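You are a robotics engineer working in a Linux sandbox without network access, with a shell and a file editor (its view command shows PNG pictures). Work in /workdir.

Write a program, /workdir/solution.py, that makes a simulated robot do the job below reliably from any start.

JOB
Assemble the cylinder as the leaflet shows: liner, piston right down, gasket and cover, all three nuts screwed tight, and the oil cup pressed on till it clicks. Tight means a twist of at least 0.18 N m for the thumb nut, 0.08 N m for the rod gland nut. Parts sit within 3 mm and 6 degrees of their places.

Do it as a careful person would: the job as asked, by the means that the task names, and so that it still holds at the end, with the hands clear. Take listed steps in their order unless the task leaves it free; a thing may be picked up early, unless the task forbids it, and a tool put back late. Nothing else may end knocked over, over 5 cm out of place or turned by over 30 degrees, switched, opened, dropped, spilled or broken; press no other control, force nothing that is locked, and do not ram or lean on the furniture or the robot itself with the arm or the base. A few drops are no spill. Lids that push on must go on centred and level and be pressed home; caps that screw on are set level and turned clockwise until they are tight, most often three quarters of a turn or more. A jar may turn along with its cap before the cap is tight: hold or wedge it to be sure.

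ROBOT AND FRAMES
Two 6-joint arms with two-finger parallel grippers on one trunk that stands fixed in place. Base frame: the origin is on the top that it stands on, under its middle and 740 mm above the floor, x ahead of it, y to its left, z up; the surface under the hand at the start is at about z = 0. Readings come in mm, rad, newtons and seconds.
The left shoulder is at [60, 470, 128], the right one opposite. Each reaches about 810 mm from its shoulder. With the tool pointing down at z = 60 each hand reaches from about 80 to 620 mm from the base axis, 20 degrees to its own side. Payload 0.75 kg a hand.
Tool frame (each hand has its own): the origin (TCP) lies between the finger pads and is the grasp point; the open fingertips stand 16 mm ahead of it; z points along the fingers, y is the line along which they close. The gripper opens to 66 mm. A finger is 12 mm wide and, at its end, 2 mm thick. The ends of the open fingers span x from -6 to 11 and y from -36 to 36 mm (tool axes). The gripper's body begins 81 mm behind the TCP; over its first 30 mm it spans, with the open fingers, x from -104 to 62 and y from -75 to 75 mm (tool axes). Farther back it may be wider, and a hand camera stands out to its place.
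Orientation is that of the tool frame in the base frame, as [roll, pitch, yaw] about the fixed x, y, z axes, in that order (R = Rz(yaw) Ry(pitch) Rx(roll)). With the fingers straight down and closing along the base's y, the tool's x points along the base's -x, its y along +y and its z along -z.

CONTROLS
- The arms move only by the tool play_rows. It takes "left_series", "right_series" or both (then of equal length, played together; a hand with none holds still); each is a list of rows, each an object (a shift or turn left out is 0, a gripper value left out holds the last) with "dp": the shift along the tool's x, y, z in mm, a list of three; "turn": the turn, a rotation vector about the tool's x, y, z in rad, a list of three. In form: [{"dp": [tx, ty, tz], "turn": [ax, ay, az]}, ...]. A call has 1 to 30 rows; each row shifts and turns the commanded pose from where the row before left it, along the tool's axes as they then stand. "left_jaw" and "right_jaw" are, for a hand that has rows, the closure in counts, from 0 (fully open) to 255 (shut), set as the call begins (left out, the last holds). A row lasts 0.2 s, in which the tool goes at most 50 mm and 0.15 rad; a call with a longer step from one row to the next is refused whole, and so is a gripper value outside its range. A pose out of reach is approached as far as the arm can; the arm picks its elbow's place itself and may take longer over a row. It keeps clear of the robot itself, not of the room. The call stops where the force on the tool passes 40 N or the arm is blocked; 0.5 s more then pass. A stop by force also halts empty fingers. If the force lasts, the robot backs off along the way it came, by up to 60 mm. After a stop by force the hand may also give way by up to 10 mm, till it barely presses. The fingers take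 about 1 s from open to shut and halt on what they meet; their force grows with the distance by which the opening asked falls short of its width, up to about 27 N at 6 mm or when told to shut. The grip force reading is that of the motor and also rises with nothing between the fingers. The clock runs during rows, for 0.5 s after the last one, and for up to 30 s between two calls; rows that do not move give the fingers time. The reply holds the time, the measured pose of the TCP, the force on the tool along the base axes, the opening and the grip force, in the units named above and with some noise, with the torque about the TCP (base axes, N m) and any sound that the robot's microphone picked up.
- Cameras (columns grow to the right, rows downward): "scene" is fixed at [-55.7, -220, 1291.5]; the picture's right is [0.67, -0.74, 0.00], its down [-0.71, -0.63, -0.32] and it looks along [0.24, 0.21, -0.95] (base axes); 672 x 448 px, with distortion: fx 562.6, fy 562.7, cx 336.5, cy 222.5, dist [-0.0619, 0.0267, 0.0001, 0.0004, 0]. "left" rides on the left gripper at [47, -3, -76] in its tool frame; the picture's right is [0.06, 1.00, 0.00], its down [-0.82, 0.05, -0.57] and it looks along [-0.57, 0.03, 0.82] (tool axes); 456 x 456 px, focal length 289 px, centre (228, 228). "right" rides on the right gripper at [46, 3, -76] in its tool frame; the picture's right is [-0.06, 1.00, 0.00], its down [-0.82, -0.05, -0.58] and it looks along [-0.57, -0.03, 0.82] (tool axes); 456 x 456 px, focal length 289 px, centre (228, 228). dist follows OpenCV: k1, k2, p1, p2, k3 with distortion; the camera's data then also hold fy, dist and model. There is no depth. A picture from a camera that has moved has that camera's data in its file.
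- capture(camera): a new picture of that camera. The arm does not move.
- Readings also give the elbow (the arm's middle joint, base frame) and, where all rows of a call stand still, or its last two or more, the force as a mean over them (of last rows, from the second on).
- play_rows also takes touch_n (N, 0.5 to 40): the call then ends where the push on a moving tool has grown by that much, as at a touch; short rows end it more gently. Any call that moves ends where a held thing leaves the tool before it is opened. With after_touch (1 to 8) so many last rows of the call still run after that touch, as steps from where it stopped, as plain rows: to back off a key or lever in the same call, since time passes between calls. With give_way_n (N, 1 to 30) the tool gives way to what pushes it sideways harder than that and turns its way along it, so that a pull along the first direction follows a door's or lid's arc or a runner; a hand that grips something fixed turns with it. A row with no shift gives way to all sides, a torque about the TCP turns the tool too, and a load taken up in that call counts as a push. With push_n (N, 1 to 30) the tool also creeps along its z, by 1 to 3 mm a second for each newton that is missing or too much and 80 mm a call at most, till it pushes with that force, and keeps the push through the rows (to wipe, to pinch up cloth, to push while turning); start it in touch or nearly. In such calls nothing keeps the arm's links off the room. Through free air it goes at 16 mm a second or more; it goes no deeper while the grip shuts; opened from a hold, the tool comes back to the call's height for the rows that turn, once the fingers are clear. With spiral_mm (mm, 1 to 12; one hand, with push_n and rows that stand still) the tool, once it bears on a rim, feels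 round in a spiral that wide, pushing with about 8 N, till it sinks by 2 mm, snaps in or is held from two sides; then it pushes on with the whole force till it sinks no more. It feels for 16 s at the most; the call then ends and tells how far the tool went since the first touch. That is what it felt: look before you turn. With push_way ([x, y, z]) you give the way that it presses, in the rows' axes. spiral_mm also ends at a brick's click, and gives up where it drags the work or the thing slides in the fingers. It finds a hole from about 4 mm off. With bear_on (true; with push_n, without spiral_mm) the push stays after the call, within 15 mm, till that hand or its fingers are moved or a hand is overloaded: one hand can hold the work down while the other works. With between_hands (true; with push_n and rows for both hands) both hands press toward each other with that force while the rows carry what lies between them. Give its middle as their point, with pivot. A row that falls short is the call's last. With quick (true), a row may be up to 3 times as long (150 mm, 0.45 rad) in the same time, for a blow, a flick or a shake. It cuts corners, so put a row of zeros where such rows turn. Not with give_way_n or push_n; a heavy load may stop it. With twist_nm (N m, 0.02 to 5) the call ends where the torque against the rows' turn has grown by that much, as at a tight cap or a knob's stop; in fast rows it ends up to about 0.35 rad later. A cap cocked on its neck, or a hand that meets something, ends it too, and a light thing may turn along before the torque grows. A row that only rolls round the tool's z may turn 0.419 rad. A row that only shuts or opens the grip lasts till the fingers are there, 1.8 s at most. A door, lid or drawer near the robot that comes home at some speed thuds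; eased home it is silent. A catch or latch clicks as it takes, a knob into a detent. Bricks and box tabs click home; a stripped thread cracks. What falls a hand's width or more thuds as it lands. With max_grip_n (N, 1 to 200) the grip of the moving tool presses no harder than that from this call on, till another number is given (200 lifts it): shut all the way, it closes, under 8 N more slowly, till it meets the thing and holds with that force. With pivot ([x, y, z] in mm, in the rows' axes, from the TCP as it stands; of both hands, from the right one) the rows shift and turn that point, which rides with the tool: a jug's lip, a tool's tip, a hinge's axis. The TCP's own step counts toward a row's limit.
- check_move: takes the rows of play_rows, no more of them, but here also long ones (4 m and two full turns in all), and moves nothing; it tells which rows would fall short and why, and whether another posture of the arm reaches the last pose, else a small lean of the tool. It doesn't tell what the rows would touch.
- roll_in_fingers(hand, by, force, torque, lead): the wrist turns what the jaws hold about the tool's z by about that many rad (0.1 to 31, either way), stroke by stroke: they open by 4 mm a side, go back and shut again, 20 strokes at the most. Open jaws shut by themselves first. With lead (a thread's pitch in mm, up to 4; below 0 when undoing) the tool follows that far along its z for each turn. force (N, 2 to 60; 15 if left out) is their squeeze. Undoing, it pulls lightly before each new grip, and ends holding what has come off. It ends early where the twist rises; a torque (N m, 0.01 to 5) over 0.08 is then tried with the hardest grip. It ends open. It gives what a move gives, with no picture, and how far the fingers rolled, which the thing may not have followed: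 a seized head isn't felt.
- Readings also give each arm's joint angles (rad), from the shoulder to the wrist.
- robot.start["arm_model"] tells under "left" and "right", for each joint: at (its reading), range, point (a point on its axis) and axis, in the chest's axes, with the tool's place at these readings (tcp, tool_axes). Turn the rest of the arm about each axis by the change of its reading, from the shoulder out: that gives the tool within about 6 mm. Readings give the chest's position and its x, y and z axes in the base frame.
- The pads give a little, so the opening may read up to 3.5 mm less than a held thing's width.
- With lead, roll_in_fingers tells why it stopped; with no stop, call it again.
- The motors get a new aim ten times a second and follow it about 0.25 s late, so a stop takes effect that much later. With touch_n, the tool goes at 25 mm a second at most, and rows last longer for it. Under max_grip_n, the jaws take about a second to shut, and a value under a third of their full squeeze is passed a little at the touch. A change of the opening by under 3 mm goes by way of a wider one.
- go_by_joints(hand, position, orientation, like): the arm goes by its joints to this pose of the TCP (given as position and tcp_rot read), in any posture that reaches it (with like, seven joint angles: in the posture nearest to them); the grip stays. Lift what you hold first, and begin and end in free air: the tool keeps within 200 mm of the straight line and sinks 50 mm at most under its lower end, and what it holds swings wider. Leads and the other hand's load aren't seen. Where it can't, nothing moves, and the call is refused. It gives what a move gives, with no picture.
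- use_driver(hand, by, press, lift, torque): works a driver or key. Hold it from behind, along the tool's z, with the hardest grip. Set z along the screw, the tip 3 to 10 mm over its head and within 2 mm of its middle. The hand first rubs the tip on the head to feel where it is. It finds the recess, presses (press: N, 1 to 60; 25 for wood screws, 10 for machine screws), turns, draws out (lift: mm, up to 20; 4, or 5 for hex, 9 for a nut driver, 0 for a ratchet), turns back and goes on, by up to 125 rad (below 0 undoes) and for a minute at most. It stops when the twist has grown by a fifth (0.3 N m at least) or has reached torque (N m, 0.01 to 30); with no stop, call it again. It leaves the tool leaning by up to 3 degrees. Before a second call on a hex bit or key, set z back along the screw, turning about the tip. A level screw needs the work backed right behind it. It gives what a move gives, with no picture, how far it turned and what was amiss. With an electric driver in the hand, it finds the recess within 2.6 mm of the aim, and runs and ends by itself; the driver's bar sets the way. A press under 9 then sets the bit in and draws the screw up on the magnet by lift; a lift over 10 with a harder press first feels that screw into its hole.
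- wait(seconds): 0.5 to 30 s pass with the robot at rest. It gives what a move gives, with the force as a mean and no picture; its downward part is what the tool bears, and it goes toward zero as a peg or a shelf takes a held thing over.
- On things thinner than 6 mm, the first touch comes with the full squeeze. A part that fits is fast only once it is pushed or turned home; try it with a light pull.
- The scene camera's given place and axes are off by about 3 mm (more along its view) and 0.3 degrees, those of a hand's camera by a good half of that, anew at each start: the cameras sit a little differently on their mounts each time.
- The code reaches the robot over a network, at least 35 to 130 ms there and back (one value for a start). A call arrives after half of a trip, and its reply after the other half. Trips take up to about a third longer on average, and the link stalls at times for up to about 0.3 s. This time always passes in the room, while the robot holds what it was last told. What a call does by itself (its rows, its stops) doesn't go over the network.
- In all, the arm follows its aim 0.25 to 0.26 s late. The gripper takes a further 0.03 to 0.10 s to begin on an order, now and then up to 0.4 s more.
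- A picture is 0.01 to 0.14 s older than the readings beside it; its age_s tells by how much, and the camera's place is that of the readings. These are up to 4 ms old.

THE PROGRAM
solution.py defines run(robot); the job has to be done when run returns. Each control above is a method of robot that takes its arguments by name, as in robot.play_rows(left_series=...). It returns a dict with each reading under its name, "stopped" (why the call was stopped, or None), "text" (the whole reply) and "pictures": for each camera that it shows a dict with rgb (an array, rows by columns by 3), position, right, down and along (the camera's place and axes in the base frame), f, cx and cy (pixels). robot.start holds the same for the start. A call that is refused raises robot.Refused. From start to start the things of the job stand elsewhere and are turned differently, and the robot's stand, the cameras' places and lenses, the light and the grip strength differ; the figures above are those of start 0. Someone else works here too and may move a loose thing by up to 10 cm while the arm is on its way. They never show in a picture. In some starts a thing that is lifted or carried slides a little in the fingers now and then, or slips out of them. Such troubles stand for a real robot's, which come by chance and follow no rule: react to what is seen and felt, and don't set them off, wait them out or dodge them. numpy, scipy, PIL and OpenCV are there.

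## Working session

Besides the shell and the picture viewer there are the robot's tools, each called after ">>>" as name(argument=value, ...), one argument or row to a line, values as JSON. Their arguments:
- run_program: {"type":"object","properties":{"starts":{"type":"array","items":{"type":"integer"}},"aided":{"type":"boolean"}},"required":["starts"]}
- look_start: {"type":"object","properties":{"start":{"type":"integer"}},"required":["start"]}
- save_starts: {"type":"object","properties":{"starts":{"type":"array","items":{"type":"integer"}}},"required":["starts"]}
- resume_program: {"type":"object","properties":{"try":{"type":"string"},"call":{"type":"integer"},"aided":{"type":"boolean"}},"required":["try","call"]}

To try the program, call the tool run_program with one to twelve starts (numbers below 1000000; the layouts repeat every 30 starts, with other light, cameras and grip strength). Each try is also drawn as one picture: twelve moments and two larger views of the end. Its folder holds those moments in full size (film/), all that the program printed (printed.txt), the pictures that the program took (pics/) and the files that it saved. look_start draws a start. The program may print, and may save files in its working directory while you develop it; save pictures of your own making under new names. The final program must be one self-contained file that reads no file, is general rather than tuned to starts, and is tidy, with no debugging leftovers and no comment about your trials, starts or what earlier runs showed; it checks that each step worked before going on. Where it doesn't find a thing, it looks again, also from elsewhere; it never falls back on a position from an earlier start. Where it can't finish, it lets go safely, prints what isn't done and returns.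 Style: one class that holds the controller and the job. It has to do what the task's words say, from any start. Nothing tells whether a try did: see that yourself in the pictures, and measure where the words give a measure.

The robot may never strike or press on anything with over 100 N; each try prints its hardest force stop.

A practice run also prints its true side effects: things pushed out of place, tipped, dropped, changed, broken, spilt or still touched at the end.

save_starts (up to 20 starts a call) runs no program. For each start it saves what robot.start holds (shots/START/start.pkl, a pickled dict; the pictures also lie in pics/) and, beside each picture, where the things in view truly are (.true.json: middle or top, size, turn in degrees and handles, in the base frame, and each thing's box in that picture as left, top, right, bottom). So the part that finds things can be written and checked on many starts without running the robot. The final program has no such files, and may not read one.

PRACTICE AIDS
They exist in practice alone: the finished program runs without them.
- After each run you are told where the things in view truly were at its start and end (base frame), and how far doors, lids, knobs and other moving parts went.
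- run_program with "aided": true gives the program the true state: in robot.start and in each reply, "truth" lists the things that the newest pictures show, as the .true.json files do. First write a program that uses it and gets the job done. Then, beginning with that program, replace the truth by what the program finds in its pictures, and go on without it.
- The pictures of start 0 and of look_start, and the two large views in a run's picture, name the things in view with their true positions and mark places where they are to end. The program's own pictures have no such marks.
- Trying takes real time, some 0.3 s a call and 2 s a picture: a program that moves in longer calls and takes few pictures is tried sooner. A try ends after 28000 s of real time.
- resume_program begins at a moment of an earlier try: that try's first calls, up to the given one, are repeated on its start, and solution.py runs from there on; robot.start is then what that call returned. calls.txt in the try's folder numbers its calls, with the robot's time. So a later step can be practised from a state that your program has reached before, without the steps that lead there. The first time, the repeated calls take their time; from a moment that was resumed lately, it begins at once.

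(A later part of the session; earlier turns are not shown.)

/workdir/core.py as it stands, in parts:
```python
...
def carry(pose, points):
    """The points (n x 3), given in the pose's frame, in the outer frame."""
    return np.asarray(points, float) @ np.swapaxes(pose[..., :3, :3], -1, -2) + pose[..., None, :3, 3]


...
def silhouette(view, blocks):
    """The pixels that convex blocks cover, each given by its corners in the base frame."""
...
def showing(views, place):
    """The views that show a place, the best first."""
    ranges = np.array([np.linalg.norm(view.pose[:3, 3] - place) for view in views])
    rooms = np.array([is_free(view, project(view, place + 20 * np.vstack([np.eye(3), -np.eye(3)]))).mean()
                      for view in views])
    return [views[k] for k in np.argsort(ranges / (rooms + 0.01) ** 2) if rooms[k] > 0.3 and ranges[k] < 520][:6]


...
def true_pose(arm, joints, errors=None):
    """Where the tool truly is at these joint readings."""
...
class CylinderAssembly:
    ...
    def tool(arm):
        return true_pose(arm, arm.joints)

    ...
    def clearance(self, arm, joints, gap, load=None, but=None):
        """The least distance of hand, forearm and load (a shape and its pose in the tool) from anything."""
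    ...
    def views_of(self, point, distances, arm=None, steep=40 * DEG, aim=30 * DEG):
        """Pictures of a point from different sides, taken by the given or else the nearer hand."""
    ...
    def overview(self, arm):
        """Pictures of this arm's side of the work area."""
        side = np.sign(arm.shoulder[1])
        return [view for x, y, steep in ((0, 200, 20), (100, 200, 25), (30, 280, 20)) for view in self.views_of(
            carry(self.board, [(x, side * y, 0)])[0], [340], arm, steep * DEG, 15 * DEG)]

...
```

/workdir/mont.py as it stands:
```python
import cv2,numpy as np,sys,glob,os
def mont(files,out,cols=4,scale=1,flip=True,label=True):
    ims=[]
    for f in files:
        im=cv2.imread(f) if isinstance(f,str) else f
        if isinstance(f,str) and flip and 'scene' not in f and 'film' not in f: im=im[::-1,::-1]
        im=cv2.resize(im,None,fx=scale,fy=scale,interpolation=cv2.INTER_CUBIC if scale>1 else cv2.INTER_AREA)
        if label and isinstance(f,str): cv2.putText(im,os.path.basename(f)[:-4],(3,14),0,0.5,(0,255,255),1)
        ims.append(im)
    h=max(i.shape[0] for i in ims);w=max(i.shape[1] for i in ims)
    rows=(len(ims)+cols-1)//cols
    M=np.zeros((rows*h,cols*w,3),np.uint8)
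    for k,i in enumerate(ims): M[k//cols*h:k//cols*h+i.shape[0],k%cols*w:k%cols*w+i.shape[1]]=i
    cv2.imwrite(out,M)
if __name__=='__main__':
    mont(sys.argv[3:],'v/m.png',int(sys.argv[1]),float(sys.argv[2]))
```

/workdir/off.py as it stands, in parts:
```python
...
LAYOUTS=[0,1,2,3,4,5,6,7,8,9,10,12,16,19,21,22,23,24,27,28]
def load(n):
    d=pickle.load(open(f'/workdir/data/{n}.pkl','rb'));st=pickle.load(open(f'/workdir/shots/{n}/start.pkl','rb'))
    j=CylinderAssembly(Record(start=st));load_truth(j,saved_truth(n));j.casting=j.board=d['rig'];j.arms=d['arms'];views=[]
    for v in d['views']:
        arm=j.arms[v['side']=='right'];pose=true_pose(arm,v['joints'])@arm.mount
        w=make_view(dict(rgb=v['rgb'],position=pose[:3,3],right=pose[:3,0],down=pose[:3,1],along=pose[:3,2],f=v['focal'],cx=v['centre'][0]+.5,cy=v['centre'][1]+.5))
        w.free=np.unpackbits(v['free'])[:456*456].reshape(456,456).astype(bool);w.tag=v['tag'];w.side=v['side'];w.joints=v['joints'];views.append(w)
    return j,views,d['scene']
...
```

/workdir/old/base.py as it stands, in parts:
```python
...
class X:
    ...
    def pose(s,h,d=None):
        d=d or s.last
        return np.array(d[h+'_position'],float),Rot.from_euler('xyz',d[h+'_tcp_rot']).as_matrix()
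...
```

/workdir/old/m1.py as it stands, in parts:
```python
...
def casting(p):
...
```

View /workdir/v/m.png

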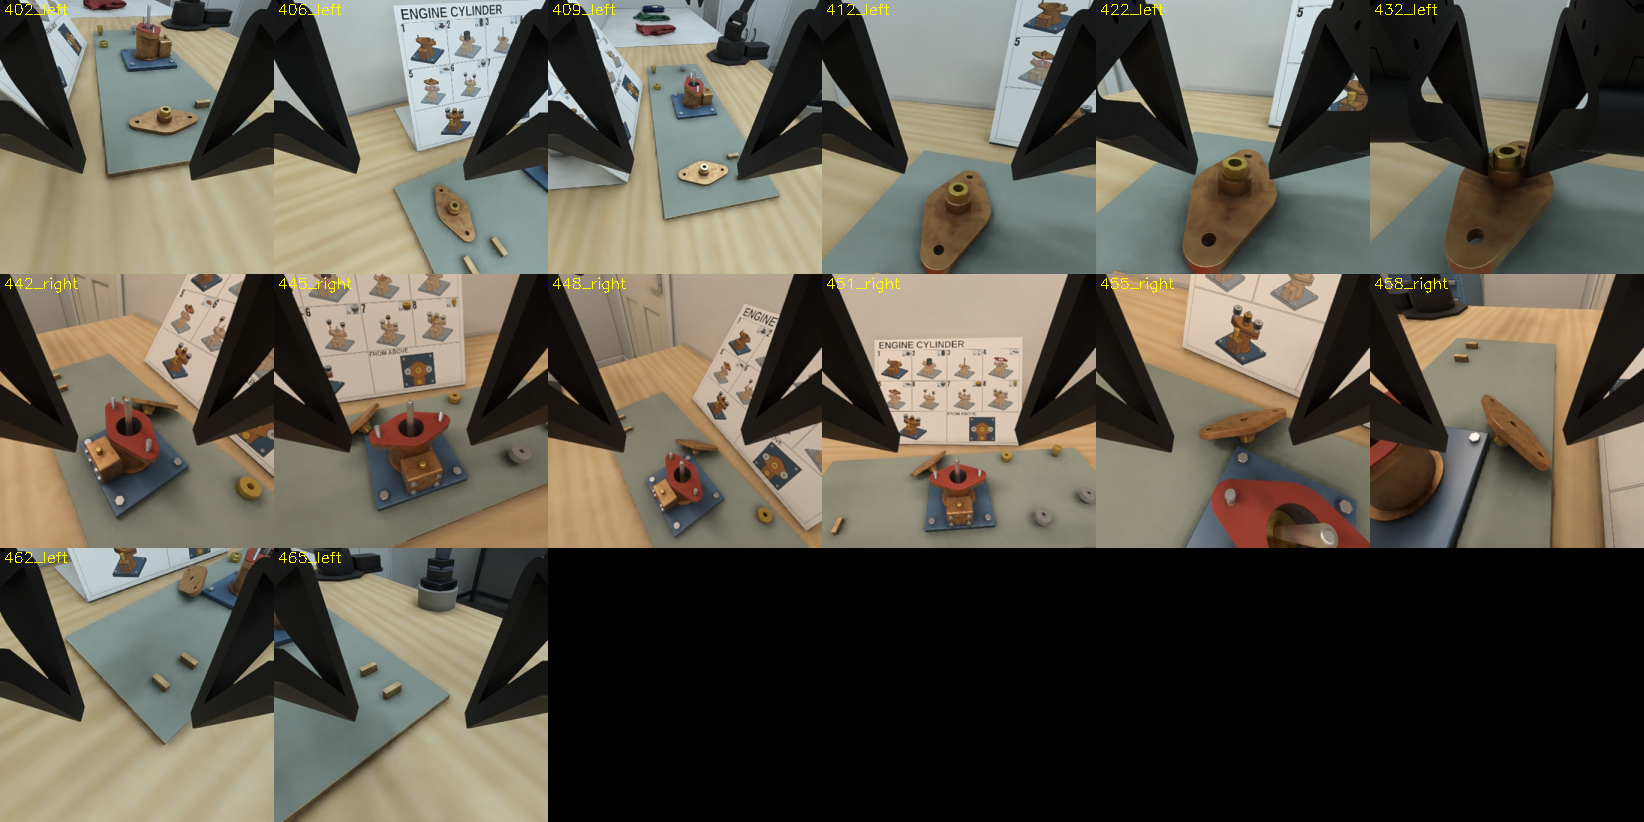

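```bash
cd /workdir && nproc; sed -n 1,60p runs/028_start42/log.txt | grep -vE "^      " | cut -c1-200 | sed -n 1,48p; echo; grep -E "search|plan|sight|grip" runs/028_start38/log.txt | cut -c1-420 | sed -n '1p;16,26p'
```

```text
2
#40 79 search 30s [('liner', (array([217., 120.,   9.]), 0)), ('piston', (array([337.,  97.,   9.]), 0)), ('gasket', (array([196., 272.,  21.]), 0)), ('cover', (array([291., 313.,   9.]), 0)), ('thumb
#40 79 === part 0
#40 79 plan liner left 49 0 tilt 0 None 1s
#43 114   sight True ['0.71/117'] g0.83/303 [0.09 -0.15 0.01 | 0.02 -0.01 0.00] vs truth [-0.1  0.  -0.2] T0/0 d1
#49 120   approach 16 True 5 steps [-0.00 1.21 0.70 | 0.11 -0.05 -0.10] F [-0.1  2.7  3.5]
#51 122   sight True ['0.75/117'] g0.77/264 [-0.22 0.24 0.49 | -0.01 -0.00 -0.00] vs truth [-0.3  0.3  0.3] T0/0 d2
#55 126   approach 0 True 4 steps [-0.62 0.64 0.52 | 0.30 0.30 0.05] F [-2.1  2.2  2.7]
#56 127   shut 37.5
Setback: the liner is not in the fingers.
#57 130 recover
#61 135 === part 0
#61 135 find again liner [216.55 121.47  42.47]
#67 144 plan liner left 49 0 tilt 0 None 1s
#70 152   sight True ['0.70/117'] g0.82/305 [0.36 0.04 0.12 | 0.03 -0.01 -0.00] vs truth [ 0.5  0.3 -0.1] T0/0 d3
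#76 159   approach 16 True 5 steps [-0.84 0.37 0.68 | -0.00 0.07 -0.10] F [ 0.5 -2.5  3.4]
#78 160   sight True ['0.78/117'] g0.77/278 [-0.28 0.46 0.59 | -0.00 -0.01 -0.00] vs truth [0.2 0.8 0.5] T0/0 d4
#84 166   approach 0 True 6 steps [0.59 0.15 0.13 | 0.17 0.04 0.15] F [ 0.8 -0.3  3.6]
#85 168   shut 37.6
#88 171   grip 0.80/117 g0.79/171 [-0.21 -0.06 0.21 | 0.06 -0.10 -0.00] gap 37.6 vs truth [-0.6  0.2  0.3] T1/1 d5
#91 176   grip 0.81/117 g0.83/182 [0.25 0.05 0.18 | 0.01 0.45 -0.01] gap 37.6 vs truth [0.2 0.2 0.3] T0/1 d6
#96 181   approach 67.1 True 5 steps [-0.15 -0.09 0.95 | -0.45 -0.17 -0.24] F [ 2.7 -8.4  2.1]
#98 182   grip 0.82/117 g0.82/177 [-0.07 0.02 -0.30 | -0.08 -0.55 -0.01] gap 37.6 vs truth [-0.4  0.5  1.1] T1/1 d7
#104 188   approach 58.1 True 6 steps [-0.54 0.38 0.55 | -1.11 -0.35 0.22] F [ 2.3 -7.   0.9]
#110 193   sink to 50.1: 6 steps [-0.13 -0.01 48.18 | -1.48 -0.57 0.12] F [ 3.1 -7.6  1.1] ['2', '1', '1', '1', '1', '1']
#112 194   grip 0.82/117 g0.82/170 [0.28 -0.12 -0.02 | 0.16 0.31 -0.01] gap 37.6 vs truth [-0.3  0.9  0.7] T1/2 d8
#122 205   sink to 20.0: 10 steps [0.23 -0.96 20.01 | -2.59 -0.99 0.10] F [ 3.3 -8.8  2.9] ['2', '3', '3', '3', '3', '3']
#122 205   caught True [ 0.23 -0.96 20.01]
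#127 211   sight True ['0.80/76'] g0.85/263 [1.28 2.52 6.91 | 0.87 -1.32 0.01] vs truth [0.6 2.1 6.6] T2/0 d9
#130 216   sight True ['0.85/72'] g0.81/319 [2.33 1.82 2.51 | 1.62 -3.21 -0.01] vs truth [0.8 1.  2.2] T4/0 d10
#133 224   sight False ['0.00/0', '0.00/0'] g0.83/383 [0.00 0.00 0.00 | 0.00 0.00 0.00] vs truth [-0.  -0.  -0.3] T0/0 d11
#136 230   sight True ['0.83/74'] g0.83/438 [0.51 4.13 2.46 | 1.51 0.15 -0.00] vs truth [0.6 3.4 2.2] T2/0 d12
Setback: the liner does not sit in its place.
#136 230 recover
#140 236 === part 0
#140 236 find again liner [236.42  31.    25.46]
#146 245 plan liner left 49 0 tilt 4 None 1s
#149 252   sight True ['0.79/73'] g0.84/252 [0.85 -0.63 1.25 | -0.68 -1.15 0.00] vs truth [ 2.4 -0.9  2.5] T6/0 d13
#156 260   approach 16 True 6 steps [0.81 0.52 -0.27 | 0.04 -0.35 0.28] F [ 1.7 -3.1  3.5]
#158 261   sight True ['0.74/73'] g0.82/215 [0.72 -0.14 -0.74 | 0.00 -0.83 -0.00] vs truth [ 2.7 -1.   1.7] T7/0 d14
#164 267   approach 0 True 6 steps [-0.56 0.09 -0.10 | 0.24 0.08 -0.08] F [-1.5  4.8  2.8]
#165 268   shut 54.7
Setback: the liner is not in the fingers.
#165 268 recover
#169 274 === part 0
#169 274 find again liner [241.54  24.49  24.91]
#175 283 plan liner left 49 0 tilt 5 None 1s
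#178 291   sight True ['0.77/73'] g0.83/253 [0.82 -0.24 1.08 | -0.38 -1.08 0.00] vs truth [ 2.5 -1.   2.3] T6/0 d15
#185 299   approach 16 True 6 steps [-0.22 -0.25 0.57 | 0.12 0.04 0.08] F [ 0.5 -1.2  3. ]

#40 73 search 25s [('liner', (array([234.,  70.,   9.]), 0)), ('piston', (array([398., 101.,   9.]), 0)), ('gasket', (array([368., 229.,   9.]), 0)), ('cover', (array([367., 229.,   9.]), 0)), ('thumb nut', (array([ 303., -175.,    9.]), 0)), ('thumb nut', (array([ 260., -318.,    9.]), 0)), ('gland nut', (array([ 377., -176.,    9.]), 0)), ('oil cup', (array([ 388., -241.,    9.]), 0))]
#154 213   grip 0.88/102 g0.84/171 [0.26 0.12 -0.38 | -0.08 -0.12 0.12] gap 7.0 vs truth [-0.1 -0.5  2.4] T2/1 d13
#178 238   sight True ['0.84/32'] g0.82/259 [-0.47 0.88 1.08 | -0.03 0.33 -0.00] vs truth [-0.2 -1.1  0.8] T0/0 d14
#178 238 plan gasket left 1 15 tilt 0 None 1s
#181 243   sight True ['0.86/33'] g0.83/418 [-0.78 -4.67 1.07 | -0.00 0.00 0.01] vs truth [120.4  12.5 -10.9] T0/0 d15
#190 251   sight True ['0.83/28'] g0.79/395 [-0.48 -0.29 0.81 | 0.00 -0.00 1.52] vs truth [119.9  12.2 -10.1] T0/0 d16
#203 264   grip 0.68/114 g0.81/361 [3.76 0.07 -4.65 | 0.15 0.20 -0.19] gap 54.9 vs truth [118.   18.6  21.3] T1/0 d17
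#206 270   grip 0.66/114 g0.79/53 [0.02 0.02 0.33 | 0.02 -0.39 0.27] gap 54.9 vs truth [  39.9 -244.7  119.7] T1/0 d18
#214 278   grip 0.67/114 g0.85/71 [0.05 -0.01 -0.15 | 0.09 0.19 -0.17] gap 54.9 vs truth [  40.6 -244.    84.9] T0/0 d19
#226 288   grip 0.66/114 g0.84/85 [0.01 -0.01 -0.16 | 0.02 0.02 -0.02] gap 54.9 vs truth [  40.6 -245.2   69. ] T1/0 d20
#234 296   sight True ['0.66/115', '0.65/115'] g0.80/171 [0.12 0.29 5.04 | 0.30 -0.99 0.27] vs truth [  40.1 -244.7   63.1] T1/0 d21
#237 302   sight True ['0.69/123'] g0.75/250 [0.75 -0.43 4.90 | 0.66 0.95 0.36] vs truth [  40.8 -245.4   63. ] T1/0 d22
```

```bash
cd /workdir && cat off.py t7.py; ls data | tr '\n' ' '; python3 - <<'E'
import cv2
from mont import mont
ims=[cv2.imread('/workdir/runs/028_start42/d%03d.jpg'%k)[::-1,::-1][330:830,200:700] for k in (9,10,12)]
mont(ims,'v/m.png',3,1.0)
E
```

```text
from dev import *
LAYOUTS=[0,1,2,3,4,5,6,7,8,9,10,12,16,19,21,22,23,24,27,28]
def load(n):
    d=pickle.load(open(f'/workdir/data/{n}.pkl','rb'));st=pickle.load(open(f'/workdir/shots/{n}/start.pkl','rb'))
    j=CylinderAssembly(Record(start=st));load_truth(j,saved_truth(n));j.casting=j.board=d['rig'];j.arms=d['arms'];views=[]
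    for v in d['views']:
        arm=j.arms[v['side']=='right'];pose=true_pose(arm,v['joints'])@arm.mount
        w=make_view(dict(rgb=v['rgb'],position=pose[:3,3],right=pose[:3,0],down=pose[:3,1],along=pose[:3,2],f=v['focal'],cx=v['centre'][0]+.5,cy=v['centre'][1]+.5))
        w.free=np.unpackbits(v['free'])[:456*456].reshape(456,456).astype(bool);w.tag=v['tag'];w.side=v['side'];w.joints=v['joints'];views.append(w)
    return j,views,d['scene']
def rigtruth(n):
    g=[t for t in saved_truth(n) if 'gasket' in t['name']][0]['centre'];return shift([g[0]+40,g[1]-245,9])
from off import *
import os
def report(j,truth):
    s=''
    for p in j.parts:
        if p.pose is None: s+=' %s:MISSING'%p.name[:3];continue
        c=carry(p.pose,[[0,0,p.form.high[2]/2]])[0];ts=[t for t in truth if NAMES.get(t['name'])==p.name];t=min(ts,key=lambda t:np.linalg.norm(t['centre']-c))
        e=np.linalg.norm(t['centre']-c);s+=' %s:%.2f'%(p.name[:3],p.seen)+(' E%.1f'%e if e>1.5 else '')+(' T%.0f/%d'%(tilt(p.pose)/DEG,t['tilt']) if t['tilt'] or tilt(p.pose)>.01 else '')
    return s
if __name__=='__main__':
  for n in map(int,sys.argv[1:]):
    j,views,sc=load(n);survey=[v for v in views if (v.tag=='survey' or os.environ.get('CLOSE')) and v.joints[1]>-1];t=time.time()
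    j.locate(survey,j.parts);print(n,report(j,saved_truth(n)),'%.0fs'%(time.time()-t),flush=True)
    pickle.dump([p.pose for p in j.parts],open(f'data/poses{n}.pkl','wb'))
0.pkl 1.pkl 10.pkl 12.pkl 16.pkl 19.pkl 2.pkl 21.pkl 22.pkl 23.pkl 24.pkl 27.pkl 28.pkl 3.pkl 4.pkl 5.pkl 6.pkl 7.pkl 8.pkl 9.pkl poses0.pkl poses1.pkl poses10.pkl poses12.pkl poses16.pkl poses19.pkl poses2.pkl poses21.pkl poses22.pkl poses23.pkl poses24.pkl poses27.pkl poses28.pkl poses3.pkl poses4.pkl poses5.pkl poses6.pkl poses7.pkl poses8.pkl poses9.pkl s2_227.pkl 
```

View /workdir/v/m.png

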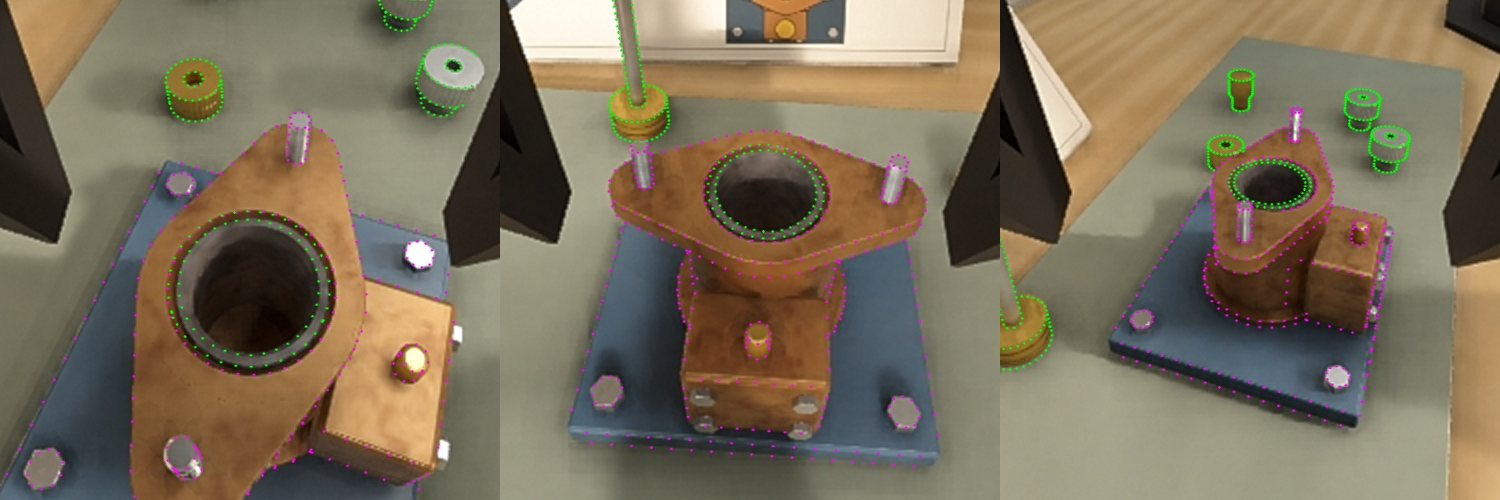

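```bash
cd /workdir && cp -r src src_ctx6 && cat > t17.py <<'E'
from off import *
for n in LAYOUTS:
    j,views,sc=load(n);poses=pickle.load(open(f'data/poses{n}.pkl','rb'));out=[]
    for k in (2,3):
        item=j.parts[k];pose=poses[k];blocks=[carry(pose,b) for b in item.form.blocks];h=[]
        for view in showing(views,pose[:3,3])[:6]:
            rgb=view.rgb[view.free&(silhouette(view,blocks)>0)].astype(float)
            h.append(np.median((rgb[:,1]-rgb[:,2])/(np.abs(rgb[:,0]-rgb[:,2])+5)))
        out.append('%.2f..%.2f'%(min(h),max(h)))
    print(n,out,end='; ')
E
python3 t17.py
cat > t18.py <<'E'
from t12 import *
s=load('runs/028_start36/state_399.pkl')
class F(CylinderAssembly):
    def follow(s,arm,path,gap=None,**k): arm.joints=path[-1];arm.gap=gap or arm.gap
    def look(s,arm): return Record(pose=s.tool(arm)@arm.mount)
    def travel(s,arm,goal,*a,**k):
        try: super().travel(arm,goal,*a,**k)
        except Setback:
            print('no way',arm.side,(arm.joints/DEG).round(),(goal/DEG).round(),s.tool(arm)[:3,3],true_pose(arm,goal)[:3,3],s.clearance(arm,np.array([arm.joints,goal]),66))
s.__class__=F
for rep in range(3):
  for arm in s.arms:
    s.overview(arm);s.views_of(s.casting[:3,3]-90*X,[300],arm,20*DEG,15*DEG)
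  for p in ([412,-19,9],[332,-85,9],[440,100,0],[500,-100,0],[100,0,0]):
    s.views_of(np.array(p,float),[200,200])
E
time python3 t18.py
```

```text
0 ['0.17..0.18', '0.47..0.51']; 1 ['0.16..0.17', '0.51..0.52']; 2 ['0.11..0.12', '0.43..0.45']; 3 ['0.16..0.17', '0.46..0.48']; 4 ['0.18..0.20', '0.45..0.52']; 5 ['0.15..0.16', '0.48..0.48']; 6 ['0.14..0.15', '0.46..0.48']; 7 ['0.16..0.17', '0.47..0.50']; 8 ['0.16..0.17', '0.49..0.52']; 9 ['0.19..0.23', '0.50..0.53']; 10 ['0.18..0.23', '0.49..0.51']; 12 ['0.16..0.16', '0.44..0.48']; 16 ['0.15..0.17', '0.50..0.58']; 19 ['0.15..0.17', '0.47..0.55']; 21 ['0.17..0.18', '0.46..0.47']; 22 ['0.15..0.16', '0.45..0.51']; 23 ['0.17..0.18', '0.46..0.48']; 24 ['0.14..0.15', '0.47..0.54']; 27 ['0.15..0.15', '0.43..0.47']; 28 ['0.16..0.23', '0.46..0.51']; 
real	0m18.924s
user	0m26.003s
sys	0m0.338s
```

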